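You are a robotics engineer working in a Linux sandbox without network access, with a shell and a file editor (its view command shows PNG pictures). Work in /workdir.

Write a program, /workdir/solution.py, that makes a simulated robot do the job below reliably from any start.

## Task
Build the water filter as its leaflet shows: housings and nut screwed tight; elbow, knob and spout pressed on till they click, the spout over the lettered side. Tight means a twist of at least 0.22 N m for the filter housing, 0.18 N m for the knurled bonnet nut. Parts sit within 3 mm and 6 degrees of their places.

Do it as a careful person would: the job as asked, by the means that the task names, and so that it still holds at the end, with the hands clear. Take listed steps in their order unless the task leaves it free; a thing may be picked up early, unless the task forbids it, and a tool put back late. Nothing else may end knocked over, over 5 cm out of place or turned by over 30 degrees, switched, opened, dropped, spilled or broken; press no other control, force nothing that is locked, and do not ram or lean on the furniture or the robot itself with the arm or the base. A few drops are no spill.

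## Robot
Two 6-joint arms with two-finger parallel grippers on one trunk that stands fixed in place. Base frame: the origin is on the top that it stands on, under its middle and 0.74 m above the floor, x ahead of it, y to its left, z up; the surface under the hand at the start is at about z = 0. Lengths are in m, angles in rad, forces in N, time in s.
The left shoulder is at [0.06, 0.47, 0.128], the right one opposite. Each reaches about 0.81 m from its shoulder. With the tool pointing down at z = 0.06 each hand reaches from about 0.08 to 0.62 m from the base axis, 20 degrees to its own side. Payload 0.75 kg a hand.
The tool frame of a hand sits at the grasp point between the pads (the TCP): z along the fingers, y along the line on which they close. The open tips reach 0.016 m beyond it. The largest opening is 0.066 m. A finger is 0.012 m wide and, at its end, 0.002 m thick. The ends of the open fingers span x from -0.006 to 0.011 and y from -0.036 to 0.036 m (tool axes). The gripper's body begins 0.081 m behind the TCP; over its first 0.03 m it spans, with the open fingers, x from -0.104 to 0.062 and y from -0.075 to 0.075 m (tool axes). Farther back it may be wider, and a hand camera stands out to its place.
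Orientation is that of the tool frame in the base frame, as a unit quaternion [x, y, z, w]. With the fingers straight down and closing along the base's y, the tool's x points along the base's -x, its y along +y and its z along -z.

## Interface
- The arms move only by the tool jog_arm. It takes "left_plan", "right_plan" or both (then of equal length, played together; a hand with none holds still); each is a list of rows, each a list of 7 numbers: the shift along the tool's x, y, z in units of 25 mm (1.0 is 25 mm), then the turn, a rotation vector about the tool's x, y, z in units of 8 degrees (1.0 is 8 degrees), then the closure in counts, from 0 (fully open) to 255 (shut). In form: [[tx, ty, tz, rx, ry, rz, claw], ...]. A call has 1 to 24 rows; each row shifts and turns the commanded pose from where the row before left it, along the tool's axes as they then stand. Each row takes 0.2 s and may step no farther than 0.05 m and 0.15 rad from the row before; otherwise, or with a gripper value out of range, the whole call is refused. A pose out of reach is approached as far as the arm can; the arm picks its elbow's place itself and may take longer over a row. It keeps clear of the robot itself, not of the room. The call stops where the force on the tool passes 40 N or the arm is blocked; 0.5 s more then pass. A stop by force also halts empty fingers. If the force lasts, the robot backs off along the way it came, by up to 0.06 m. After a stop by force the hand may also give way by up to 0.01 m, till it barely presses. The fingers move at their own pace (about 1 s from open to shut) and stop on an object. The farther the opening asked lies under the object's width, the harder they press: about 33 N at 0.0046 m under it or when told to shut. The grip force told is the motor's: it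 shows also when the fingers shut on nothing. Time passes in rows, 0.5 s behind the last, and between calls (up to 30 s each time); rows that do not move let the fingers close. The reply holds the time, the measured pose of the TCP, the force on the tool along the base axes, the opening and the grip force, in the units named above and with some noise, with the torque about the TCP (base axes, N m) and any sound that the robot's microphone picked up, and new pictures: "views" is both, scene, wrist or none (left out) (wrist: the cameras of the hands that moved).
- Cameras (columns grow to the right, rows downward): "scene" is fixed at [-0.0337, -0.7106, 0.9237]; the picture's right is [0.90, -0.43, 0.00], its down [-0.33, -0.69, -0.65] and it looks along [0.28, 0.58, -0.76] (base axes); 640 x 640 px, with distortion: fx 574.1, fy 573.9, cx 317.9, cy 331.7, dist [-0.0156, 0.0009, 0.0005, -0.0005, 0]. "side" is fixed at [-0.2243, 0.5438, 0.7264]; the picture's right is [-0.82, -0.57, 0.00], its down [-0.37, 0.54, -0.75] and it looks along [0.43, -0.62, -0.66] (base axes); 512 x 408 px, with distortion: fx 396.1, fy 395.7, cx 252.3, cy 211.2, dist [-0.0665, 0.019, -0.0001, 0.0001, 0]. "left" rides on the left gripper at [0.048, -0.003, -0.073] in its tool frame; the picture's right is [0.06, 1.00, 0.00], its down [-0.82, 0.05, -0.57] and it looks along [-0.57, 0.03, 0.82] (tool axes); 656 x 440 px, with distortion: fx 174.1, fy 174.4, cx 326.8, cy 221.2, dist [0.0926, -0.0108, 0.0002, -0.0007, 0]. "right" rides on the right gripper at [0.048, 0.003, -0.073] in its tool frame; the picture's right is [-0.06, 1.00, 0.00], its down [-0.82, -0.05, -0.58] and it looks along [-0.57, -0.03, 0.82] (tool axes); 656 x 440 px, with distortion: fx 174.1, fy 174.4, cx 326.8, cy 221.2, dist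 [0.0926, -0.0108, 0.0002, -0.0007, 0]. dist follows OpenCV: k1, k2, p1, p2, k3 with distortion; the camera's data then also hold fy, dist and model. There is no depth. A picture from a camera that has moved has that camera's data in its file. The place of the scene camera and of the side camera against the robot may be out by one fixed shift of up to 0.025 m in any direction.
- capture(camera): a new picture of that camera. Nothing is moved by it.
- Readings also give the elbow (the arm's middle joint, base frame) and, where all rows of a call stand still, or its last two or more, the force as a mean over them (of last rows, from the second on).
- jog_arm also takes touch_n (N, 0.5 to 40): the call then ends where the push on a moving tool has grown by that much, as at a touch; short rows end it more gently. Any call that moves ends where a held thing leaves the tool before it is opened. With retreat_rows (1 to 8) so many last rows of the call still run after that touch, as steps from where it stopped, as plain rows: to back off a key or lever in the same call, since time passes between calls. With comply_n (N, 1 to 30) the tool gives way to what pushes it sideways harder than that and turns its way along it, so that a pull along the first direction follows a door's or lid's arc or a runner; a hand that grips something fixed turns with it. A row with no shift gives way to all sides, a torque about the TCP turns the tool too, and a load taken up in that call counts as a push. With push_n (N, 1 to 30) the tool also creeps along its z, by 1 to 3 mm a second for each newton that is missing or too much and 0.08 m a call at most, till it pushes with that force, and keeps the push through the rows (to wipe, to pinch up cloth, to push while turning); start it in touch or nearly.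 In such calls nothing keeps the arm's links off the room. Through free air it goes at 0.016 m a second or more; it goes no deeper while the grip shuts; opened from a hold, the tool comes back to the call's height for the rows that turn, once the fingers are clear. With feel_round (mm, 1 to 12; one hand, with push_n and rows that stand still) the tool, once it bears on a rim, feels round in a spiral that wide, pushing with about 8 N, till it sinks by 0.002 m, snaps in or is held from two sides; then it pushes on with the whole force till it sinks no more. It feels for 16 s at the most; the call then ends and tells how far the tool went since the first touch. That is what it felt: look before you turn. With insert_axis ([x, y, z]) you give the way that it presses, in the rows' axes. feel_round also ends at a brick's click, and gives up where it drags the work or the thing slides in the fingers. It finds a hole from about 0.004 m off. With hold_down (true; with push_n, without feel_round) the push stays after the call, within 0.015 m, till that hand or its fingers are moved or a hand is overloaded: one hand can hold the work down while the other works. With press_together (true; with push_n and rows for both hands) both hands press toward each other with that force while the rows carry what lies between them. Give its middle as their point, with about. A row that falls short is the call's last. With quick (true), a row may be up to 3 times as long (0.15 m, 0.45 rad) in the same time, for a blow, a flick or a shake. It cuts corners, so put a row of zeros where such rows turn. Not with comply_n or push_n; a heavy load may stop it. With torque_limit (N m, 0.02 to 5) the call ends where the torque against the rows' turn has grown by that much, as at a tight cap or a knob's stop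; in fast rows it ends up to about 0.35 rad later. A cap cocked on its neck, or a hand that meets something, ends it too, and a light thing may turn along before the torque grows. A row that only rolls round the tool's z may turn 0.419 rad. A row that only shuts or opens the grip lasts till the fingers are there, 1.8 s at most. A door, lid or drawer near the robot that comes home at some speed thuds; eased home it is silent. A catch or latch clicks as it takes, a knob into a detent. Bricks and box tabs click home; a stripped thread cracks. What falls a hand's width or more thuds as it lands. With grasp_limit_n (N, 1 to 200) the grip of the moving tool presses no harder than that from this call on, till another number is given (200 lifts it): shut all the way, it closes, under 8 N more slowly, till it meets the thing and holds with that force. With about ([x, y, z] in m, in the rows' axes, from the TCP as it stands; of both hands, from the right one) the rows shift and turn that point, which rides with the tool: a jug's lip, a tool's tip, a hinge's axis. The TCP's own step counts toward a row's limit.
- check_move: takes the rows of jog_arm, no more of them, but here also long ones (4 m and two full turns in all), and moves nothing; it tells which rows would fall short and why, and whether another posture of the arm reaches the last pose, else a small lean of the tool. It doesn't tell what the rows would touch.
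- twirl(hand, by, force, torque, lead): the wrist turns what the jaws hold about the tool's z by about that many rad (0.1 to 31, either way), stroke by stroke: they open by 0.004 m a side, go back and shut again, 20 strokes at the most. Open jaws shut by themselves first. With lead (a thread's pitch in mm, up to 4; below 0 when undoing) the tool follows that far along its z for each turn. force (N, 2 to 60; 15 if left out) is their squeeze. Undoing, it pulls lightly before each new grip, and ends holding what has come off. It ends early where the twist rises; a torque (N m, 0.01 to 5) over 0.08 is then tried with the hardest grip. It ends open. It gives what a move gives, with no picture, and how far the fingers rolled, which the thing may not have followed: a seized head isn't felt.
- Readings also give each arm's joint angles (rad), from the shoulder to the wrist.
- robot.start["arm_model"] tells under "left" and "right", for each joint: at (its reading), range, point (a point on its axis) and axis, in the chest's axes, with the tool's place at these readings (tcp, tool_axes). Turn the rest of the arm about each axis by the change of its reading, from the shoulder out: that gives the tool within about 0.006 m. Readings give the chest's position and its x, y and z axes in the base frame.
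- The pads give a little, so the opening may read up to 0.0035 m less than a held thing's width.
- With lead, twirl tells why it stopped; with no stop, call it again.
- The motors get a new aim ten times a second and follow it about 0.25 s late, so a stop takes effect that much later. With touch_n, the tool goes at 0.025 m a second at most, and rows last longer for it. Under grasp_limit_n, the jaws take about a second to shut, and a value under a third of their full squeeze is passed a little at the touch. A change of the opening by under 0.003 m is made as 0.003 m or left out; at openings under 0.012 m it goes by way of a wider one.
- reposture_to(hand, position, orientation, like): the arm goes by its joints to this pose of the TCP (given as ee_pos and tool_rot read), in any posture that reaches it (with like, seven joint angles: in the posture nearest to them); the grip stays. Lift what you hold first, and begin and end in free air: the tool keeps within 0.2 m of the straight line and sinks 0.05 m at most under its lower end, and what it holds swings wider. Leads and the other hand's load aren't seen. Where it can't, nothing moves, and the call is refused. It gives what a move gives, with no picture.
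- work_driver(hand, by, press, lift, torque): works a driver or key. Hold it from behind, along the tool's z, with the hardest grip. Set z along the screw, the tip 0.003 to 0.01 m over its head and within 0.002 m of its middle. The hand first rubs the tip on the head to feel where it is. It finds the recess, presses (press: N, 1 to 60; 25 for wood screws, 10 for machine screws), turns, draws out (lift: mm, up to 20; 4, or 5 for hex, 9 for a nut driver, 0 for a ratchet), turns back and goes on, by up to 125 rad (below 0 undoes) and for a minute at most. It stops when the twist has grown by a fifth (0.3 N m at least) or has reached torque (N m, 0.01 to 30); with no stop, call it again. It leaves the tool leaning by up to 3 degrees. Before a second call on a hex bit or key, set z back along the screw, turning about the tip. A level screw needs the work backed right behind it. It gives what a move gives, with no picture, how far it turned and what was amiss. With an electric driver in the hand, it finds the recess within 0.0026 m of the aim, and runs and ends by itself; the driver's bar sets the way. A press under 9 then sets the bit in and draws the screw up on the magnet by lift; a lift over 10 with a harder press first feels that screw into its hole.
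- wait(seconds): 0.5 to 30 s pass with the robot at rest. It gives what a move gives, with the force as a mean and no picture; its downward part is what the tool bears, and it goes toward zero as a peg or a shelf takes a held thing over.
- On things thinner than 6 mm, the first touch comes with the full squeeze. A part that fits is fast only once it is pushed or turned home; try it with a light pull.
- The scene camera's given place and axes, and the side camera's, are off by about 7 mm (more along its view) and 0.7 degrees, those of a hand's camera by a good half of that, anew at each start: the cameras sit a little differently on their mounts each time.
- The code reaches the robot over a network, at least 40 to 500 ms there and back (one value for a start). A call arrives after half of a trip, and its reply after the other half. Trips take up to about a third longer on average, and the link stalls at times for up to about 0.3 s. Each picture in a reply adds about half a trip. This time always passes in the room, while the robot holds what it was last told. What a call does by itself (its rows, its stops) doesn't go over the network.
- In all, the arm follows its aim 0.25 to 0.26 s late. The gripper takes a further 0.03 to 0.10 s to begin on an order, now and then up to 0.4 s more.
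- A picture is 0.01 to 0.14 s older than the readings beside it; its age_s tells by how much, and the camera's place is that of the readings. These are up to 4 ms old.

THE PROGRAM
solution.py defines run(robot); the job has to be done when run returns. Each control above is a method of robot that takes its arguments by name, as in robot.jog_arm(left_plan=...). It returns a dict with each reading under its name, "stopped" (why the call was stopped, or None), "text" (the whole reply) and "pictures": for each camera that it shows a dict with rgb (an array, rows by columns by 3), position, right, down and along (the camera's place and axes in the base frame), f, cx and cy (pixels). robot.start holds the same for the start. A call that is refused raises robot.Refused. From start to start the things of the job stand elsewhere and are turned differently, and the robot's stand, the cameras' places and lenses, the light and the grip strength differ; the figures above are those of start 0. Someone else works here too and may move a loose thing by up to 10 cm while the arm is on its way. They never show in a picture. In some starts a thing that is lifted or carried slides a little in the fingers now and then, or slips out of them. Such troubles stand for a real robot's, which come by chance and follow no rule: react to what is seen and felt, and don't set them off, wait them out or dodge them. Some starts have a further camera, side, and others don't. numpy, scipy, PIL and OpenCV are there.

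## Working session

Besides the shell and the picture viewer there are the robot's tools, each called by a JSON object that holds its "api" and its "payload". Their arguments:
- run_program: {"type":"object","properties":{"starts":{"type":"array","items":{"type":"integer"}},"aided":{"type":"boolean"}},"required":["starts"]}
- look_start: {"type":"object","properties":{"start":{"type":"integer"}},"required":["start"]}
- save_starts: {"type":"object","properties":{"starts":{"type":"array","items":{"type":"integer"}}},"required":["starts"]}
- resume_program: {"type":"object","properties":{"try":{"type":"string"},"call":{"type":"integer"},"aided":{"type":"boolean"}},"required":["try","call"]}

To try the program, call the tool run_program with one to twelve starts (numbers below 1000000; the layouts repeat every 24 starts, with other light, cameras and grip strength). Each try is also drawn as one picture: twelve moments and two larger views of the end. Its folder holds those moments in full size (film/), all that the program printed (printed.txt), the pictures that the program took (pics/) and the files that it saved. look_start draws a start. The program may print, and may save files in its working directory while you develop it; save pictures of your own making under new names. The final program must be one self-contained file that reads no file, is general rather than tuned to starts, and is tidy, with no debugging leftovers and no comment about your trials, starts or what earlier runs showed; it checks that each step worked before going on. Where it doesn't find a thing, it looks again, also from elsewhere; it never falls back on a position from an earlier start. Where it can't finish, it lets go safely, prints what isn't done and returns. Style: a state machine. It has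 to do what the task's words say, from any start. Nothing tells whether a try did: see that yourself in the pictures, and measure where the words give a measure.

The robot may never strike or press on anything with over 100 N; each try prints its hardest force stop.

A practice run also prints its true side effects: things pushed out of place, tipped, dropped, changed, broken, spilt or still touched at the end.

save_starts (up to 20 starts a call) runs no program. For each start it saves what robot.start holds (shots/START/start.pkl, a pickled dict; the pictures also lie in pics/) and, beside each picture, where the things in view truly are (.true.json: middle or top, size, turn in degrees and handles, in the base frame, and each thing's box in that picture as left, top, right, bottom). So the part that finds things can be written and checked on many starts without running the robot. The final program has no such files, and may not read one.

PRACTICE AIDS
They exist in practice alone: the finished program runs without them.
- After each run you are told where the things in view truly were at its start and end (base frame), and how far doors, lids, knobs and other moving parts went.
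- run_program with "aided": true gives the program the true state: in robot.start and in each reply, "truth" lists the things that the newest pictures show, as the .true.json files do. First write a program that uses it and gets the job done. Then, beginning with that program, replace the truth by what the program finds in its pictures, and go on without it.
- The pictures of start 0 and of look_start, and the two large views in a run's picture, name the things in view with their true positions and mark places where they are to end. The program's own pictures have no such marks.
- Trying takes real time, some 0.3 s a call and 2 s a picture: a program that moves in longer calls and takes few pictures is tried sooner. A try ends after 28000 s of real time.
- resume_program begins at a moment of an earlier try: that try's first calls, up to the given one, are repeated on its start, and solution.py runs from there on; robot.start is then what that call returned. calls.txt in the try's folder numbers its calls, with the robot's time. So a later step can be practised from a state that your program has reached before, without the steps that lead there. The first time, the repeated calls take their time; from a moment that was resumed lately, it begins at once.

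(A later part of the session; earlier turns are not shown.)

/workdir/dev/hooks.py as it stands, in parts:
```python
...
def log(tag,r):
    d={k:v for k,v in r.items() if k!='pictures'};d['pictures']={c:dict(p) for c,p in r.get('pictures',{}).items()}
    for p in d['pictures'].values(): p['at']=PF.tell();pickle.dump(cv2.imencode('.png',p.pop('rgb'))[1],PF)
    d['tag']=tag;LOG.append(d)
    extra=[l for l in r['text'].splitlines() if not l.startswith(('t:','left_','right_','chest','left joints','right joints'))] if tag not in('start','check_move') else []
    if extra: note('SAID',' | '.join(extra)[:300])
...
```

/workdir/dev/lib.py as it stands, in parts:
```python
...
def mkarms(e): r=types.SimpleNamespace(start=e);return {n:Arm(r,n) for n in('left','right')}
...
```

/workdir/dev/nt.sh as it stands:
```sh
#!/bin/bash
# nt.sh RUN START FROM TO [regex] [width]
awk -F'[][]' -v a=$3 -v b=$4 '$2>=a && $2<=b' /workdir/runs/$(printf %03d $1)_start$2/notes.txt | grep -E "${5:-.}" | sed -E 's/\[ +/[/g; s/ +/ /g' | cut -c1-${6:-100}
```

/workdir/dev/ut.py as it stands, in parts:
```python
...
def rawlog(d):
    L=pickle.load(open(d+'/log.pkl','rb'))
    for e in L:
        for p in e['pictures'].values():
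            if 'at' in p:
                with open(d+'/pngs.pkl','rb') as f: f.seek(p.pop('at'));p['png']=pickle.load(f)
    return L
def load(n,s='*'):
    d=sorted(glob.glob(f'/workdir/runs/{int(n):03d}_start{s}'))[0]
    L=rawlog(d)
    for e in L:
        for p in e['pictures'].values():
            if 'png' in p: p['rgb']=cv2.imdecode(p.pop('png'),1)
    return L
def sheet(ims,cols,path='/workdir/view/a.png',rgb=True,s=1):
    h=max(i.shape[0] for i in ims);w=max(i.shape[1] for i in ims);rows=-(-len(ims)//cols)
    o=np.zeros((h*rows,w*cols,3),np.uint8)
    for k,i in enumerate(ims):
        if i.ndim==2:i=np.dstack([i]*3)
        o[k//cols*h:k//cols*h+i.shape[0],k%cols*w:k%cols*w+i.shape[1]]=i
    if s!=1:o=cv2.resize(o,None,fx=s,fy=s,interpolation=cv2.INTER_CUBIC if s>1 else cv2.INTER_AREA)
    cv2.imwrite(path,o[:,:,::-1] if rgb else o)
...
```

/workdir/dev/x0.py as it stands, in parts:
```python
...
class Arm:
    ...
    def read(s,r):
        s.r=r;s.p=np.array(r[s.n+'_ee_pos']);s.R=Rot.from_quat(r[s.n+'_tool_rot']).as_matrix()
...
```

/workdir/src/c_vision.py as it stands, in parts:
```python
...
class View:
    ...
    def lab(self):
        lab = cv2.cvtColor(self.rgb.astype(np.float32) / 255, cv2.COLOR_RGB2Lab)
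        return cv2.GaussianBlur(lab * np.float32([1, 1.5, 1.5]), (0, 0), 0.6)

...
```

```bash
cd /workdir && grep -n "a spout has been moved" runs/048_start121/notes.txt; dev/nt.sh 48 121 0 1500 "spout|TROUBLE|lead|hold|watch|base moved.*\[0\.[01]" | awk -F'[][]' '$2>=300' | grep -v -E "hold.*gap 0.0(3|2|1[2-5]|04)" | head -120
```

```text
430:[410] TROUBLE a spout has been moved
[302] watch sediment cartridge 0.52
[377] watch housing 0.58
[410] watch spout 0.05
[410] TROUBLE a spout has been moved
[436] lead 0.28 [168. -446. 10.] 94
[436] lead 0.26 [219. -444. 10.] 94
[436] lead 0.25 [216. -400. 30.] 98
[436] lead 0.22 [280. -424. 71.] 0
[436] lead 0.17 [227. -441. 51.] 98
[436] lead 0.17 [208. -465. 32.] 94
[446] STUDY spout 0.49 (array([222., -367., 36.]), 113)
[466] lead 0.45 [272. -402. 24.] 0
[466] lead 0.19 [226. -433. 13.] 90
[466] lead 0.17 [230. -483. 11.] 122
[466] lead 0.14 [161. -219. 42.] 52
[466] lead 0.13 [208. -406. 11.] 122
[466] lead 0.13 [163. -148. 43.] 90
[466] lead 0.11 [210. -165. 41.] 122
[466] lead 0.11 [217. -144. 41.] 122
[466] lead 0.1 [200. -199. 41.] 122
[539] watch spout 0.14
[750] watch spout 0.23
[966] watch spout 0.27
[996] == scrutinise spout t 1615.3 real 3514 cpu 426 MB 315
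[1005] STUDY spout -inf False
[1005] TROUBLE it is not where it was
[1005] == recover spout t 1628.1 real 3561 cpu 459 MB 315
[1011] == choose spout t 1662.1 real 3590 cpu 459 MB 315
[1011] == search spout t 1662.1 real 3590 cpu 459 MB 315
[1021] lead 0.35 [198. -456. 10.] 94
[1021] lead 0.25 [227. -447. 52.] 98
[1051] STUDY spout 0.33 (array([205., -453., 22.]), 107)
[1051] == choose spout t 1826.6 real 3887 cpu 597 MB 315
[1051] == scrutinise spout t 1826.6 real 3887 cpu 597 MB 315
[1061] STUDY spout 0.38 (array([205., -453., 23.]), 108)
[1061] == choose_grip spout t 1876.0 real 3966 cpu 630 MB 315
[1063] PLAN spout right 12.4 leeway 16.0 tips 21.5 lean -68 yaws 110 87 rest False
[1063] == approach spout t None real 3992 cpu 634 MB 315
[1070] == grasp spout t 1914.2 real 4000 cpu 634 MB 315
[1072] TROUBLE stopped in row 4 (right hand): the held thing left the tool; the commanded pose is no
[1072] == recover spout t 1917.7 real 4004 cpu 634 MB 315
[1079] == choose spout t 1924.0 real 4011 cpu 634 MB 315
[1079] == search spout t 1924.0 real 4011 cpu 634 MB 315
[1089] lead 0.19 [216. -459. 10.] 94
[1089] lead 0.17 [172. -458. 10.] 94
[1089] lead 0.14 [239. -476. 72.] 0
[1089] lead 0.13 [208. -461. 33.] 94
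[1130] STUDY spout 0.23 (array([205., -462., 24.]), 109)
[1130] == choose spout t 2137.8 real 4425 cpu 840 MB 319
[1130] == scrutinise spout t 2137.8 real 4425 cpu 840 MB 319
[1140] STUDY spout 0.38 (array([205., -462., 24.]), 109)
[1140] == choose_grip spout t 2186.6 real 4516 cpu 885 MB 319
[1152] PLAN spout right 23.6 leeway 16.0 tips 21.5 lean -68 yaws 112 87 rest False
[1152] == approach spout t None real 4549 cpu 890 MB 319
[1160] == grasp spout t 2226.6 real 4559 cpu 891 MB 319
[1162] == bring spout t 2229.6 real 4564 cpu 891 MB 319
[1167] hold [-0.1 0.1 -0.3 -0.2 -0. -0.4] [0.39 0.41] gap 0.0168
[1167] base moved [-8.1 0.5 0.6 -0.2 -1.9 -29.2] [0.055]
[1167] TROUBLE the base is not where it was
[1167] == recover spout t 2237.9 real 4583 cpu 894 MB 357
[1169] == bring spout t 2242.3 real 4589 cpu 894 MB 357
[1171] hold [0.1 0.1 -0.3 -0.1 0.2 -0.4] [0.4 0.4] gap 0.0168
[1171] base moved [-0.1 0. -0. -0.3 -0.2 -1.2] [0.025]
[1171] TROUBLE the base is not where it was
[1171] == recover spout t 2243.6 real 4595 cpu 897 MB 357
[1173] == set_down spout t 2248.1 real 4604 cpu 900 MB 357
[1201] TROUBLE the arm does not get there
[1201] == recover spout t 2261.2 real 4631 cpu 903 MB 357
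[1203] == set_down spout t 2263.6 real 4637 cpu 906 MB 357
[1228] TROUBLE the arm does not get there
[1228] == recover spout t 2270.3 real 4652 cpu 908 MB 357
[1230] == set_down spout t 2272.8 real 4658 cpu 910 MB 357
[1256] TROUBLE the arm does not get there
[1256] == recover spout t 2279.9 real 4674 cpu 912 MB 357
[1258] == set_down spout t 2282.4 real 4681 cpu 915 MB 357
[1286] TROUBLE the arm does not get there
[1286] == recover spout t 2290.1 real 4698 cpu 917 MB 357
[1288] == set_down spout t 2292.5 real 4704 cpu 919 MB 357
[1317] TROUBLE the arm does not get there
[1317] == recover spout t 2299.7 real 4721 cpu 921 MB 357
[1319] == set_down spout t 2302.1 real 4728 cpu 923 MB 357
[1350] TROUBLE the arm does not get there
[1350] == recover spout t 2309.2 real 4744 cpu 925 MB 357
[1352] == set_down spout t 2311.6 real 4750 cpu 927 MB 357
[1383] TROUBLE the arm does not get there
[1383] == recover spout t 2319.2 real 4767 cpu 929 MB 357
[1385] == set_down spout t 2321.6 real 4773 cpu 932 MB 357
[1416] TROUBLE the arm does not get there
[1416] == abandon spout t 2329.4 real 4789 cpu 934 MB 357
```

```bash
cd /workdir/dev && export OMP_NUM_THREADS=1 OPENBLAS_NUM_THREADS=1 && cat > t2.py <<'E'
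import pickle,glob,numpy as np
for d in sorted(glob.glob('/workdir/runs/03[0-9]_*')+glob.glob('/workdir/runs/04*')):
    try: L=pickle.load(open(d+'/log.pkl','rb'))
    except Exception: continue
    out=[]
    for n in('left','right'):
        q=np.array([[i]+e[n+'_joint angles'] for i,e in enumerate(L) if n+'_joint angles' in e])
        neg=q[q[:,6]<0.15]
        if len(neg): out.append((n,len(neg),int(neg[0,0]),int(neg[-1,0]),round(neg[:,6].min(),2),'q4max',round(abs(q[:,5]).max(),2)))
    if out: print(d[-12:],out)
print(L[0]['arm_model']['left']['range'])
E
python t2.py
```

```text
044_start113 [('left', 7, 67, 73, np.float64(0.01), 'q4max', np.float64(0.96)), ('right', 12, 163, 174, np.float64(-1.09), 'q4max', np.float64(0.73))]
048_start119 [('left', 79, 98, 574, np.float64(-1.83), 'q4max', np.float64(3.06))]
048_start121 [('right', 24, 1201, 1418, np.float64(-1.74), 'q4max', np.float64(3.03))]
[[-3.05433, 3.05433], [-1.81514, 1.22173], [0.0, 0.0], [0.03491, 3.10669], [-3.05433, 3.05433], [-1.8326, 2.19911], [-3.05433, 3.05433]]
```

```bash
cd /workdir/dev && export OMP_NUM_THREADS=1 OPENBLAS_NUM_THREADS=1 && cat > t3.py <<'E'
from lib import *
L=rawlog('/workdir/runs/048_start121')
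ims=[]
idx=[i for i,e in enumerate(L) if 'right' in e['pictures']]
print([i for i in idx if i<470])
for i in [idx[9],]+[i for i in idx if 58<i<=446][:14]:
    im=cv2.imdecode(L[i]['pictures']['right']['png'],1);ims.append(lab(cv2.resize(im[20:420,78:578],None,fx=.7,fy=.7,interpolation=cv2.INTER_AREA),i))
sheet(ims,4)
E
python t3.py; ./nt.sh 48 121 58 135 | grep -v -E "CHECK|SAID|chi|creep" | head -70
```

```text
[0, 34, 37, 40, 43, 46, 49, 52, 55, 58, 92, 95, 98, 101, 104, 107, 110, 113, 116, 120, 123, 126, 170, 173, 176, 180, 185, 186, 189, 191, 199, 203, 206, 328, 346, 410, 419, 422, 425, 430, 433, 436, 440, 443, 446, 450, 453, 456, 460, 463, 466]
[58] rough [0.2 -0.048 0. -0. -0. -1.833] 2
[58] errors [-26.7 -0.3 -7.2 32.9 -14.9 -10.2 -0.5 -1.2 -2.6 8.4 -6.1 6.2 -0.9 1.7 -0.1 -3.2 4.4 0.3
[58] found gasket 0.84 [162. 217. 11.]
[58] found gasket 0.8 [164. 308. 11.]
[58] found rack 0.61 [272. -417. -0.]
[58] found housing 0.66 [350. 128. -0.]
[58] found housing 0.66 [363. 289. -0.]
[58] found carbon cartridge 0.62 [269. 283. -1.]
[58] found sediment cartridge 0.67 [194. 139. 0.]
[58] found knob 0.53 [345. -410. 0.]
[58] found check valve 0.45 [67. 92. 0.]
[58] found valve core 0.51 [59. -353. -0.]
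[58] found stopper 0.49 [272. -402. 13.]
[58] found stopper 0.48 [273. -452. 13.]
[58] found elbow 0.4 [270. -342. 11.]
[58] found spout 0.34 [273. -504. 7.]
[58] found bonnet nut 0.62 [342. -238. -0.]
[58] found collar 0.6 [142. -287. 0.]
[58] == choose t 66.3 real 387 cpu 65 MB 293
[58] == search check valve t 66.3 real 387 cpu 65 MB 293
[59] travel 17 margin 29 ends [46. 58.]
[62] travel 16 margin 27 ends [58. 50.]
[65] travel 6 margin 26 ends [50. 49.]
[68] travel 5 margin 21 ends [50. 49.]
[71] travel 5 margin 27 ends [50. 50.]
[74] travel 14 margin 26 ends [52. 50.]
[77] travel 7 margin 18 ends [48. 49.]
[80] travel 14 margin 15 ends [47. 50.]
[83] travel 10 margin 11 ends [50. 34.]
[86] travel 10 margin 15 ends [34. 42.]
[88] travel 17 margin 30 ends [40. 58.]
[91] travel 15 margin 27 ends [58. 50.]
[94] travel 6 margin 26 ends [51. 49.]
[97] travel 5 margin 19 ends [47. 49.]
[100] travel 5 margin 27 ends [51. 50.]
[103] travel 14 margin 23 ends [46. 50.]
[106] travel 7 margin 18 ends [49. 49.]
[109] travel 14 margin 17 ends [49. 50.]
[112] travel 10 margin 19 ends [50. 42.]
[115] travel 10 margin 22 ends [44. 49.]
[116] base moved [-0.1 -0.1 -0.2 -2.9 0.3 -0.1] [0.523]
[116] lead 0.27 [272. -476. 71.] 0
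[116] lead 0.26 [273. -519. 71.] 0
[116] lead 0.21 [238. -462. 42.] 60
[116] lead 0.15 [538. 375. 10.] 94
[116] lead 0.14 [246. -449. 72.] 0
[116] lead 0.05 [576. 230. 10.] 94
[118] travel 43 margin 35 ends [58. 58.]
[122] travel 18 margin 35 ends [58. 58.]
[125] travel 18 margin 35 ends [58. 58.]
[126] rests [(np.float64(0.25), 60), (np.float64(0.33), 0), (np.float64(0.23), 60), (np.float64(0.19
[126] polished 0.4 23
[126] polished 0.4 23
[126] polished 0.51 26
[126] polished 0.4 26
[126] STUDY spout 0.51 (array([247., -480., 72.]), 26)
[126] == choose check valve t 214.9 real 712 cpu 156 MB 315
[126] == choose_grip check valve t 214.9 real 712 cpu 156 MB 315
[127] travel 5 margin 35 ends [58. 58.]
[130] PLAN check valve left 2.7 leeway 16.0 tips 5.3 lean -20 yaws -75 -32 rest False
[130] == approach check valve t None real 746 cpu 158 MB 315
[131] travel 22 margin 0 ends [58. 14.]
[132] part moved [-0. -0.3 0. -0.1 -0. -0. ] [0.465]
```

View /workdir/view/a.png

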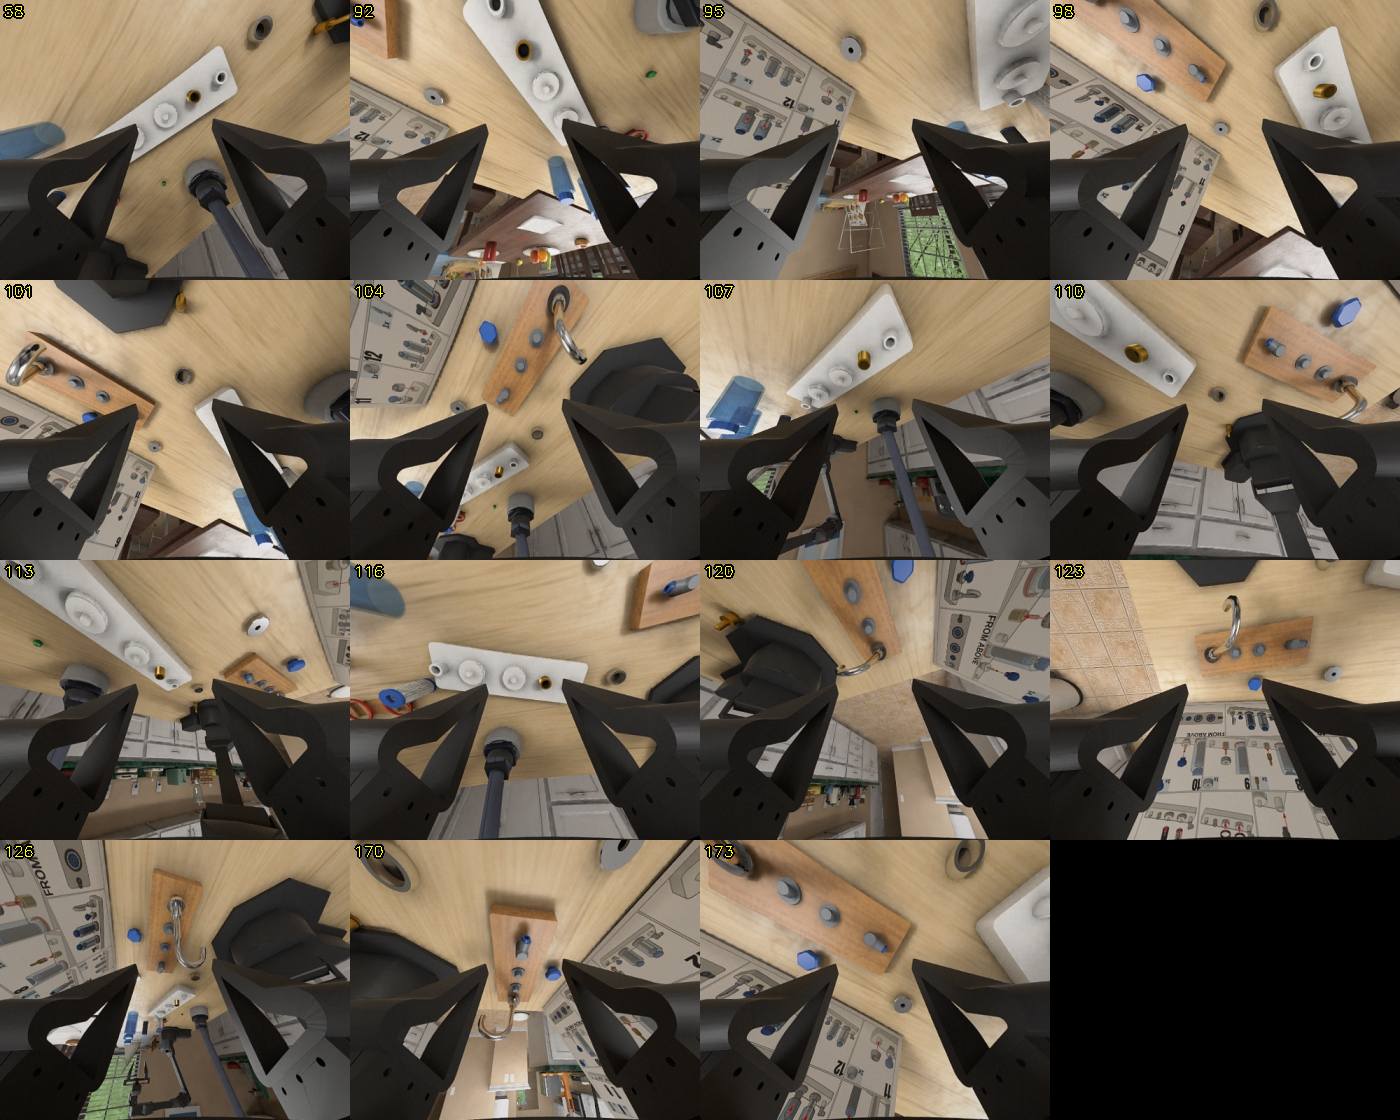

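```bash
cd /workdir/dev && export OMP_NUM_THREADS=1 OPENBLAS_NUM_THREADS=1 && cat > t3.py <<'E'
from lib import *
L=rawlog('/workdir/runs/048_start121')
ims=[]
idx=[i for i,e in enumerate(L) if 'right' in e['pictures']]
print([i for i in idx if i>990])
for i in [176,180,185,206,410,443,1061,1066,1071,1161,1167,1171]:
    i=min(idx,key=lambda k:abs(k-i))
    im=cv2.imdecode(L[i]['pictures']['right']['png'],1);ims.append(lab(cv2.resize(im[20:420,78:578],None,fx=.7,fy=.7,interpolation=cv2.INTER_AREA),i))
sheet(ims,4)
A=mkarms(L[0]);a=A['right']
for i,e in enumerate(L):
    if 'right_ee_pos' in e and (1152<=i<=1232):
        a.read(e);print(i,np.round(e['right_joint angles'],2),np.round(a.joints,2),e['right_ee_pos'])
E
python t3.py; ./nt.sh 48 121 1152 1203 . 150| grep -v -E "chi|creep" | awk '!/CHECK/ || ++n<5'
```

```text
[995, 996, 999, 1002, 1005, 1015, 1018, 1021, 1025, 1028, 1031, 1035, 1038, 1041, 1045, 1048, 1051, 1055, 1058, 1061, 1065, 1070, 1071, 1083, 1086, 1089, 1093, 1096, 1099, 1103, 1106, 1109, 1114, 1117, 1120, 1124, 1127, 1130, 1134, 1137, 1140, 1155, 1160, 1161, 1167, 1171, 1228, 1256, 1286, 1317, 1350, 1383, 1416]
1155 [ 0.57 -0.06  0.    2.41 -0.59  1.44 -0.99] [ 0.57 -0.06  2.41 -0.59  1.44 -0.99] [0.2507, -0.4772, 0.0847]
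1156 [ 0.58 -0.03  0.    2.42 -0.59  1.4  -0.97] [ 0.57 -0.03  2.42 -0.59  1.4  -0.97] [0.2516, -0.4767, 0.074]
1157 [ 0.58  0.05  0.    2.45 -0.6   1.32 -0.91] [ 0.58  0.05  2.45 -0.6   1.32 -0.9 ] [0.2502, -0.4766, 0.0484]
1158 [ 0.58  0.07  0.    2.46 -0.61  1.29 -0.89] [ 0.58  0.07  2.46 -0.6   1.29 -0.89] [0.2509, -0.4756, 0.0425]
1159 [ 0.58  0.07  0.    2.46 -0.61  1.28 -0.89] [ 0.58  0.07  2.46 -0.61  1.28 -0.89] [0.2515, -0.4753, 0.0406]
1160 [ 0.58  0.07  0.    2.46 -0.61  1.28 -0.89] [ 0.58  0.07  2.46 -0.61  1.28 -0.89] [0.2515, -0.4753, 0.0406]
1161 [ 0.58  0.07  0.    2.46 -0.61  1.28 -0.89] [ 0.58  0.07  2.46 -0.61  1.28 -0.89] [0.2512, -0.4756, 0.0405]
1162 [ 0.58 -0.02  0.    2.43 -0.59  1.39 -0.96] [ 0.58 -0.02  2.43 -0.59  1.39 -0.96] [0.2523, -0.4759, 0.071]
1166 [ 0.83 -0.67  0.    2.62  1.03  0.78 -1.6 ] [ 0.83 -0.67  2.61  1.03  0.78 -1.6 ] [0.1368, -0.2073, 0.1705]
1167 [ 0.86 -0.33  0.    2.9   2.05  0.83 -2.61] [ 0.86 -0.33  2.9  -1.09 -0.84  0.53] [0.1229, -0.1943, 0.1021]
1168 [ 0.86 -0.33  0.    2.9   2.05  0.83 -2.61] [ 0.86 -0.33  2.9  -1.09 -0.83  0.54] [0.123, -0.1943, 0.1021]
1169 [ 0.86 -0.36  0.    2.9   2.    0.82 -2.56] [ 0.86 -0.37  2.9  -1.13 -0.82  0.58] [0.1226, -0.1961, 0.1062]
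1171 [ 0.87 -0.33  0.    2.9   2.05  0.83 -2.6 ] [ 0.87 -0.33  2.9  -1.09 -0.83  0.54] [0.1238, -0.1925, 0.1039]
1172 [ 0.87 -0.33  0.    2.9   2.05  0.83 -2.6 ] [ 0.87 -0.33  2.9  -1.09 -0.83  0.54] [0.1238, -0.1925, 0.1039]
1173 [ 0.86 -0.36  0.    2.89  2.03  0.82 -2.56] [ 0.86 -0.36  2.89 -1.11 -0.82  0.58] [0.1249, -0.1931, 0.1083]
1201 [ 0.87  0.31  0.    1.66  3.02 -1.08 -2.37] [ 0.87  0.31  1.66 -0.12  1.08  0.78] [0.3637, -0.1449, 0.0813]
1202 [ 0.87  0.31  0.    1.66  3.02 -1.08 -2.37] [ 0.87  0.31  1.66 -0.12  1.08  0.78] [0.3637, -0.1449, 0.0813]
1203 [ 0.87  0.27  0.    1.59  3.02 -1.17 -2.36] [ 0.87  0.27  1.59 -0.12  1.17  0.78] [0.3665, -0.1427, 0.1176]
1228 [ 0.88  0.29  0.    1.57  3.02 -1.19 -2.33] [ 0.88  0.29  1.57 -0.12  1.19  0.82] [0.361, -0.1387, 0.113]
1229 [ 0.88  0.29  0.    1.57  3.02 -1.2  -2.33] [ 0.88  0.29  1.57 -0.12  1.2   0.82] [0.3606, -0.1392, 0.113]
1230 [ 0.88  0.27  0.    1.49  3.02 -1.3  -2.33] [ 0.88  0.27  1.49 -0.12  1.3   0.81] [0.363, -0.1379, 0.147]
[1152] PLAN spout right 23.6 leeway 16.0 tips 21.5 lean -68 yaws 112 87 rest False
[1152] == approach spout t None real 4549 cpu 890 MB 319
[1154] travel 16 margin 4 ends [58. 27.]
[1155] SAID stops so far: 1, the hardest at 40 N
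[1155] part moved [0.1 0.7 0.5 -7.7 -3. -2.9] [0.49]
[1156] SAID stops so far: 1, the hardest at 40 N
[1157] SAID stops so far: 1, the hardest at 40 N
[1158] SAID stops so far: 1, the hardest at 40 N
[1159] SAID stops so far: 1, the hardest at 40 N
[1160] SAID stops so far: 1, the hardest at 40 N
[1160] part moved [-0.3 0. -0.7 0.9 -0.3 -4.7] [0.384]
[1160] == grasp spout t 2226.6 real 4559 cpu 891 MB 319
[1161] SAID stops so far: 1, the hardest at 40 N
[1161] gap 0.0168
[1161] pinch [1.9 -0.3 13.9] gap 0.0168
[1162] SAID stops so far: 1, the hardest at 40 N
[1162] == bring spout t 2229.6 real 4564 cpu 891 MB 319
[1163] CHECK right hand would fall short: row 11, 12, 13, 14, 15 (row 11: the arm can't take that pose from this posture; short by 0.015 m and 0.07 ra
[1164] CHECK right hand would fall short: row 14 (row 14: the arm can't take that pose from this posture; short by 0.038 m and 0.209 rad; another post
[1165] travel 32 margin 2 ends [13. 13.]
[1166] SAID stops so far: 1, the hardest at 40 N
[1167] SAID stops so far: 1, the hardest at 40 N
[1167] hold [-0.1 0.1 -0.3 -0.2 -0. -0.4] [0.39 0.41] gap 0.0168
[1167] base moved [-8.1 0.5 0.6 -0.2 -1.9 -29.2] [0.055]
[1167] TROUBLE the base is not where it was
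[1167] == recover spout t 2237.9 real 4583 cpu 894 MB 357
[1168] SAID stops so far: 1, the hardest at 40 N
[1169] SAID stops so far: 1, the hardest at 40 N
[1169] == bring spout t 2242.3 real 4589 cpu 894 MB 357
[1170] travel 1 margin 2 ends [12. 13.]
[1171] SAID stops so far: 1, the hardest at 40 N
[1171] hold [0.1 0.1 -0.3 -0.1 0.2 -0.4] [0.4 0.4] gap 0.0168
[1171] base moved [-0.1 0. -0. -0.3 -0.2 -1.2] [0.025]
[1171] TROUBLE the base is not where it was
[1171] == recover spout t 2243.6 real 4595 cpu 897 MB 357
[1172] SAID stops so far: 1, the hardest at 40 N
[1173] SAID stops so far: 1, the hardest at 40 N
[1173] == set_down spout t 2248.1 real 4604 cpu 900 MB 357
[1174] CHECK right hand would fall short: row 11, 12, 13 (row 11: joint 4 at its end (1 is at the shoulder); short by 0.007 m and 0.105 rad; another p
[1175] CHECK right hand would fall short: row 11, 12, 13 (row 11: joint 4 at its end (1 is at the shoulder); short by 0.025 m and 0.227 rad; another p
[1200] travel 25 margin -50 ends [15. 23.]
[1201] SAID right hand out of reach, approached as far as the arm can: row 20 (row 20: joint 4 at its end (1 is at the shoulder); short by 0.012 m and
[1201] TROUBLE the arm does not get there
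[1201] == recover spout t 2261.2 real 4631 cpu 903 MB 357
[1202] SAID stops so far: 1, the hardest at 40 N
[1203] SAID stops so far: 1, the hardest at 40 N
[1203] == set_down spout t 2263.6 real 4637 cpu 906 MB 357
```

View /workdir/view/a.png

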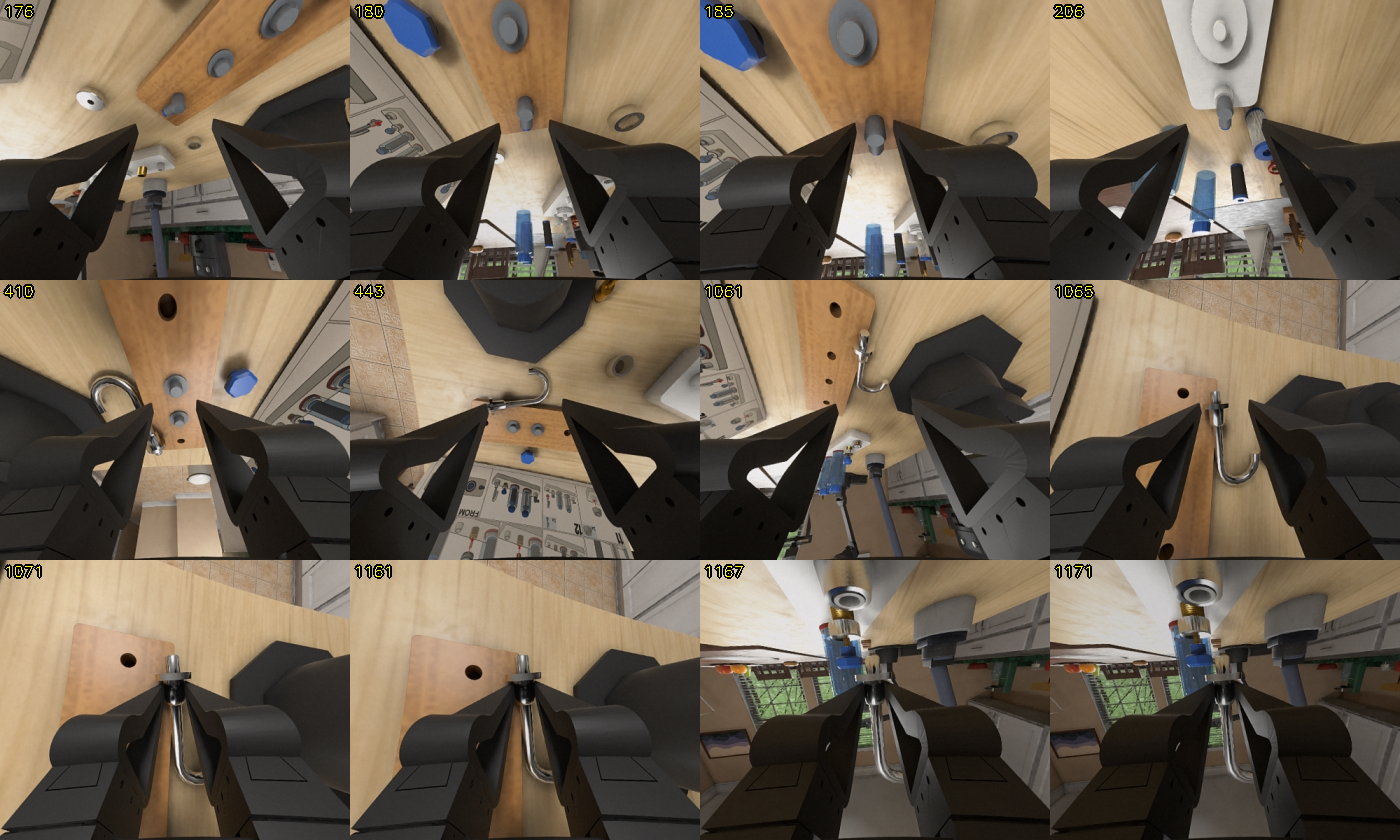

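```bash
cd /workdir; cat src/a_geometry.py src/c_vision.py; ls /tmp/*.pkl /tmp/sv 2>/dev/null | head; ls dev
```

```text
"""Builds the water filter of the leaflet with two arms and their hand cameras.

The arms' readings are first calibrated against the filter base. Each part is then
found by matching its model to the pictures, picked, measured in the fingers, set
in, fastened and looked at again. The class Job at the end is the state machine.
Poses are 4 x 4 matrices in the base frame; lengths are metres unless marked MM.
"""
import copy
import re
from dataclasses import dataclass, replace
from functools import lru_cache, partial
from itertools import product

import cv2
import numpy as np
from scipy.optimize import least_squares
from scipy.spatial import ConvexHull
from scipy.spatial.transform import Rotation

# ---------------------------------------------------------------- geometry

MM = 0.001
DEG = np.pi / 180
X, Y, Z = np.eye(3)


def turn(vector):
    """The rotation matrix of a rotation vector."""
    return cv2.Rodrigues(np.asarray(vector, float))[0]


def pose(at=(0, 0, 0), axes=np.eye(3)):
    result = np.eye(4)
    result[:3, :3], result[:3, 3] = axes, at
    return result


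def spun(angle):
    return pose(axes=turn(Z * angle))


def inverse(place):
    return pose(-place[:3, 3] @ place[:3, :3], place[:3, :3].T)


def carry(place, points):
    return points @ place[:3, :3].T + place[:3, 3]


def raised(place, height):
    return pose(Z * height) @ place


def from_twist(twist):
    return pose(twist[:3], turn(twist[3:]))


def to_twist(place):
    return np.r_[place[:3, 3], Rotation.from_matrix(place[:3, :3]).as_rotvec()]


def norm(vectors):
    return np.linalg.norm(vectors, axis=-1)


def unit(vectors):
    return vectors / (norm(vectors)[..., None] + 1e-12)


def wrap(angle):
    return (angle + np.pi) % (2 * np.pi) - np.pi


def heading(place):
    return np.arctan2(place[1, 0], place[0, 0])


def tilt(place):
    return np.arccos(np.clip(place[2, 2], -1, 1))


def swing(start, end):
    """The shortest rotation that takes one direction into another."""
    across = np.cross(start, end) + Y * 1e-9
    return turn(unit(across * 1e6) * np.arctan2(norm(across), start @ end))


def about(point, axes):
    """The motion that turns things about a point."""
    return pose(point, axes) @ pose(-point)


def pointing(yaw, lean=0.0):
    """Tool axes with the fingers down; a lean below 0 lowers the camera's side."""
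    return turn(Z * yaw) @ turn(Y * (np.pi + lean))
# ------------------------------------------------------------------ vision

EDGE_NOISE = 0.5                                           # pixels
VIEW_NOISE = np.array([0.3 * MM] * 3 + [0.0015] * 3)       # what calibration leaves in a camera's pose


def ramp(value, low, high):
    return np.clip((value - low) / (high - low), 0, 1)


def colour_map(rgb, colour):
    """How much each pixel has the named colour, from 0 to 1."""
    red, green, blue = cv2.split(cv2.GaussianBlur(rgb.astype(np.float32), (0, 0), 0.8))

    def over(a, b):
        return (a - b) / (a + b + 20)

    warmth = over(red, blue)
    return {
        "blue": lambda: ramp(warmth, -0.08, -0.22),
        "glass": lambda: ramp(warmth, 0.04, -0.04),
        "red": lambda: ramp(over(red, green), 0.16, 0.26),
        "green": lambda: ramp(over(green, np.maximum(red, blue)), 0.01, 0.1),
        "brass": lambda: ramp(over(green, blue), 0.18, 0.3),
        "brown": lambda: ramp(abs(over(red, green) - 0.13), 0.06, 0.03),
        "pale": lambda: ramp(abs(warmth), 0.17, 0.07) * ramp(green, 50, 90),
        "grey": lambda: ramp(abs(warmth + 0.02), 0.14, 0.07) * ramp(green, 210, 160),
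        "steel": lambda: ramp(abs(warmth), 0.15, 0.08),
        "black": lambda: ramp(green, 100, 60),
    }[colour]()


class View:
    """One picture of a hand camera, with the readings that place it."""

    def __init__(self, picture, arm):
        self.arm, self.joints, self.gap, self.rgb = arm, arm.joints, arm.gap, picture["rgb"]
        left, _, right = np.linalg.svd(np.c_[picture["right"], picture["down"], picture["along"]])
        self.mount = inverse(arm.forward(arm.joints)) @ pose(picture["position"], left @ right)
        self.focus = np.array([picture["f"], picture.get("fy", picture["f"])])
        self.centre = np.array([picture["cx"], picture["cy"]])
        self.distortion = picture.get("dist", [0] * 5)
        self.free = self.beside_fingers()
        self.heed = 1    # how much the edges count, pixel by pixel

    def heeding(self, mask):
        """The same view, in which edges outside the mask count for little."""
        view = copy.copy(self)
        view.heed = 0.25 + 0.75 * mask
        return view

    def tool(self):
        return self.arm.tool(self.joints)

    def camera_in_tool(self):
        error = self.arm.errors[6:12]
        return pose(self.mount[:3, 3] + error[:3], turn(error[3:]) @ self.mount[:3, :3])

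    def camera(self):
        return self.tool() @ self.camera_in_tool()

    def pixels(self, points):
        """Where points given in the camera's axes lie in the picture."""
        depth = np.maximum(points[..., 2], 1e-4)
        a, b = points[..., 0] / depth, points[..., 1] / depth
        k1, k2, p1, p2, k3 = self.distortion
        square = np.minimum(a * a + b * b, 5)
        gain = 1 + square * (k1 + square * (k2 + square * k3)) + np.clip(2 * (p1 * b + p2 * a), -0.1, 0.1)
        return np.stack([a * gain + p2 * square, b * gain + p1 * square], -1) * self.focus + self.centre

    def polygon(self, points):
        """The convex outline in the picture of points given in the camera's axes."""
        return cv2.convexHull(np.clip(self.pixels(points), -2000, 2000).round().astype(np.int32))

    def beside_fingers(self):
        covered = np.zeros(self.rgb.shape[:2], np.uint8)
        for side in (-1, 1):
            corners = carry(inverse(self.camera_in_tool()), finger_corners(self.gap, side))
            for piece in (corners[:8], corners[4:]):
                cv2.fillConvexPoly(covered, self.polygon(piece), 1)
        return 1 - cv2.dilate(covered, np.ones((7, 7))).astype(np.float32)

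    @lru_cache(6)
    def lab(self):
        lab = cv2.cvtColor(self.rgb.astype(np.float32) / 255, cv2.COLOR_RGB2Lab)
        return cv2.GaussianBlur(lab * np.float32([1, 1.5, 1.5]), (0, 0), 0.6)

    @lru_cache(12)
    def edge_map(self, blur):
        """The direction of the edges as (cos, sin) of twice its angle, shorter where they are faint."""
        smooth = cv2.GaussianBlur(self.lab(), (0, 0), 0.6)
        gx, gy = cv2.Sobel(smooth, -1, 1, 0) / 8, cv2.Sobel(smooth, -1, 0, 1) / 8
        xx, xy, yy = (sum(cv2.split(product)) for product in (gx * gx, gx * gy, gy * gy))
        weight = self.free * self.heed / (xx + yy + 6)
        return cv2.GaussianBlur(cv2.merge([(xx - yy) * weight, 2 * xy * weight, self.free]), (0, 0), blur)

    @lru_cache(20)
    def colour_map(self, colour):
        return colour_map(self.rgb * self.arm.balance, colour) * self.free

    def nearest_edges(self, pixels, normals, reach):
        """How far along each normal the likeliest edge lies, and how strong it is."""
        steps = np.arange(-reach - 1, reach + 1.01, 0.5)
        lines = pixels[:, None] + steps[:, None] * normals[:, None]
        across = (normals[:, ::-1] * [1, -1])[:, None]
        profile = sum(sample(self.lab(), lines + s * across, cv2.INTER_CUBIC) for s in (-1, 0, 1)) / 3
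        slope = norm(profile[:, 2:] - profile[:, :-2])
        before, here, after, steps = slope[:, :-2], slope[:, 1:-1], slope[:, 2:], steps[2:-2]
        strength = here * ((here >= before) & (here > after) & (here > 0.8))
        offsets = steps + np.clip((before - after) / np.minimum(before - 2 * here + after, -1e-6), -1, 1) / 4
        best = (strength / (strength + 4) * np.exp(-2 * (steps / reach) ** 2)).argmax(1)
        rows = np.arange(len(best))
        return offsets[rows, best], strength[rows, best]


def sample(image, pixels, method=cv2.INTER_LINEAR):
    return cv2.remap(image, pixels.astype(np.float32), None, method)


def unhidden(points, place, eye, others):
    points = carry(place, points)
    points = points + unit(eye - points) * 1.5 * MM
    seen = np.ones(len(points), bool)
    for other in others:
        seen &= ~other.hides(points, eye)
    return seen


def trace(view, shape, place, others):
    """The outline as the view should show it: points, their pixels, normals and weights."""
    camera = view.camera()
    points, tangents = shape.outline(carry(inverse(place), camera[:3, 3]))
    seen = unhidden(points, place, camera[:3, 3], others)
    points, tangents, into = points[seen], tangents[seen], inverse(camera) @ place
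    pixels = view.pixels(carry(into, points))
    along = (view.pixels(carry(into, points + tangents / 100)) - pixels) * 100
    return points, pixels, unit(along)[:, ::-1] * [-1, 1], np.minimum(norm(along) / 3, 1)


def match(view, shape, place, shifts, others=(), blur=1.0):
    """For each shift of the place: sums of edge match, its weight, colour match and its weight."""
    camera = view.camera()
    into, moves = inverse(camera) @ place, (shifts @ camera[:3, :3])[:, None].astype(np.float32)
    sums = np.zeros((4, len(shifts)))
    points, _, normals, weights = trace(view, shape, place, others)
    if len(points):
        found = sample(view.edge_map(blur), view.pixels(carry(into, points).astype(np.float32) + moves))
        nx, ny = normals.T
        sums[0] = found[..., 0] @ (weights * (nx * nx - ny * ny)) + found[..., 1] @ (weights * 2 * nx * ny)
        sums[1] = found[..., 2] @ weights
    points, colours = shape.patches(carry(inverse(place), camera[:3, 3]))
    seen = unhidden(points, place, camera[:3, 3], others)
    for colour in set(colours[seen]):
        pixels = view.pixels(carry(into, points[seen & (colours == colour)]).astype(np.float32) + moves)
        sums[2] += sample(view.colour_map(colour), pixels).sum(1)
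        sums[3] += sample(view.free, pixels).sum(1)
    return sums


def likeness(views, shape, place, shifts=np.zeros((1, 3)), others=(), blur=1.0):
    """How well the pictures show the shape at each shift of the place, from 0 to 1."""
    edges, length, colour, area = sum(match(view, shape, place, shifts, others, blur) for view in views)
    if not shape.colours:
        return edges / (length + 5)
    return edges / (length + 5) * (0.2 + 0.8 * colour / (area + 1))


def evidence(view, shape, place, frame, others, reach):
    """What a view tells of a twist of the shape in the frame: information matrix and vector."""
    points, pixels, normals, weights = trace(view, shape, place, others)
    if not len(points):
        return np.zeros((6, 6)), np.zeros(6)
    offsets, strength = view.nearest_edges(pixels, normals, reach)
    weights = weights * sample(view.free, pixels[None])[0] * strength / (strength + 3)
    weights = weights / (1 + (offsets / (0.3 * reach)) ** 2) / EDGE_NOISE ** 2
    into, points = inverse(view.camera()) @ frame, carry(inverse(frame) @ place, points)
    slopes = np.array([((view.pixels(carry(into @ from_twist(step), points)) - pixels) * normals).sum(1)
                       for step in np.eye(6) * 1e-5]) / 1e-5
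    information, pull = (slopes * weights) @ slopes.T, slopes @ (weights * offsets)
    eye = inverse(into)[:3, 3]
    lever = np.eye(6)
    lever[:3, 3:] = np.cross(eye, np.eye(3)).T
    noise = (lever * VIEW_NOISE ** 2) @ lever.T
    depth = (points.mean(0) - eye) * 0.2 / max(norm(pixels - pixels.mean(0)).mean(), 1)    # blur alters sizes
    noise[:3, :3] += np.outer(depth, depth)
    damping = np.linalg.inv(np.eye(6) + information @ noise)
    return damping @ information, damping @ pull


def fit(views, shape, place, slack, others=(), frame=None, start=None, reaches=(4, 3, 2, 2, 2)):
    """Moves the shape onto the pictures' edges; gives its place and the information on it.

    slack is how far it is expected to lie from the given place, in MM and degrees
    along the axes of the frame. The search begins at start, if that is given.
    """
    frame = pose(place[:3, 3]) if frame is None else frame
    local, prior = inverse(frame) @ place, np.diag((np.array(slack) * np.repeat([MM, DEG], 3)) ** -2.0)
    moved = frame if start is None else start @ inverse(local)
    for reach in reaches:
        parts = [evidence(view, shape, moved @ local, moved, others, reach) for view in views]
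        information = sum(part[0] for part in parts)
        pull = sum(part[1] for part in parts) - prior @ to_twist(inverse(frame) @ moved)
        moved = moved @ from_twist(np.linalg.solve(information + prior, pull))
    return from_twist(to_twist(moved @ local)), information


def sketch(view, shape, place):
    """The shape's outline drawn onto the edges that this view shows, so that the thing can be known again."""
    points, pixels, normals, weights = trace(view, shape, place, ())
    offsets, strength = view.nearest_edges(pixels, normals, 4)
    into = inverse(view.camera()) @ place
    across = np.c_[normals, 0 * offsets] * carry(into, points)[:, 2:] / view.focus[0]
    weights = weights * sample(view.free, pixels[None])[0] * ramp(strength, 1, 5)
    return Shape(Wires(points + (across * offsets[:, None]) @ into[:3, :3],
                       (np.cross(Z, across) * 3 * weights[:, None]) @ into[:3, :3]))


def grid(span, step, first=X, second=Y):
    steps = np.arange(-round(span / step), round(span / step) + 1) * step
    return (steps[:, None, None] * first + steps[:, None] * second).reshape(-1, 3)


def ranked(found):
    return sorted(found, key=lambda item: -item[0])


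def slide(views, shape, places, shifts, others=(), blur=1.0):
    """The best shift of each of the places, as (likeness, place), best first."""
    found = []
    for place in places:
        scores = likeness(views, shape, place, shifts, others, blur)
        found.append((scores.max(), pose(shifts[scores.argmax()]) @ place))
    return ranked(found)
/tmp/lag.pkl

/tmp/sv:
1.cal
1.pkl
1.things
10.cal
10.pkl
10.things
11.cal
_e.py
_h.py
_resume.py
_t.py
_w.py
_x.py
_y.py
bias.py
bt.py
c1.py
c2.py
c3.py
cal5.pkl
cam0.py
ed.py
ef.py
fv.py
hold.py
hooks.py
hs.py
ht.py
it.py
j1.py
jj.py
k1.py
kin.py
lag.py
lag2.py
lag3.py
lib.py
lk.py
m1.py
m2.py
mont.py
nt.sh
oj.py
pb.py
poses0.pkl
poses24.pkl
poses48.pkl
poses72.pkl
prof.py
res.py
s108.py
sg.py
sn.py
stat.py
sum.sh
sv0.py
sv1.py
sv2.py
sv3.py
sv4.py
sv5.py
sy.py
t1.py
t2.py
t3.py
t4.py
t5.py
t6.py
t7.py
t8.py
t9.py
tr.py
ut.py
v1.py
v2.py
v3.py
x0.py
x1.py
yw.py
```

```bash
cd /workdir && for d in runs/0[2-4]*; do grep -H -E "left the tool|not where it was|slipped|has been moved" $d/printed.txt 2>/dev/null | sed -E 's/runs\///; s/\/printed.txt//; s/stopped in row [0-9]+ \([a-z ]+\)://' | cut -c1-75; done | head -70
```

```text
023_start25:stopper, approach: a spout has been moved
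023_start35:valve core, bring:  the held thing left the tool; the comman
023_start35:spout, insert:  the held thing left the tool; the commanded 
023_start35:spout, approach: it is not where it was
023_start35:spout, approach: it is not where it was
023_start39:elbow, approach: a spout has been moved
036_start102:valve core, approach:  the held thing left the tool; the co
036_start105:bonnet nut, approach: it is not where it was
037_start108:spout, approach: it is not where it was
038_start113:collar, approach: it is not where it was
041_start108:spout, bring: it has slipped in the fingers
042_start108:spout, bring: it has slipped in the fingers
043_start108:spout, bring: it has slipped in the fingers
046_start108:spout, approach: it is not where it was
046_start108:spout, approach: it is not where it was
046_start108:spout, scrutinise: it is not where it was
048_start118:check valve, bring:  the held thing left the tool; the comman
048_start119:check valve, approach: it is not where it was
048_start121:stopper, approach: a spout has been moved
048_start121:spout, scrutinise: it is not where it was
048_start121:spout, grasp:  the held thing left the tool; the commanded p
048_start121:spout, bring: the base is not where it was
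048_start121:spout, bring: the base is not where it was
```

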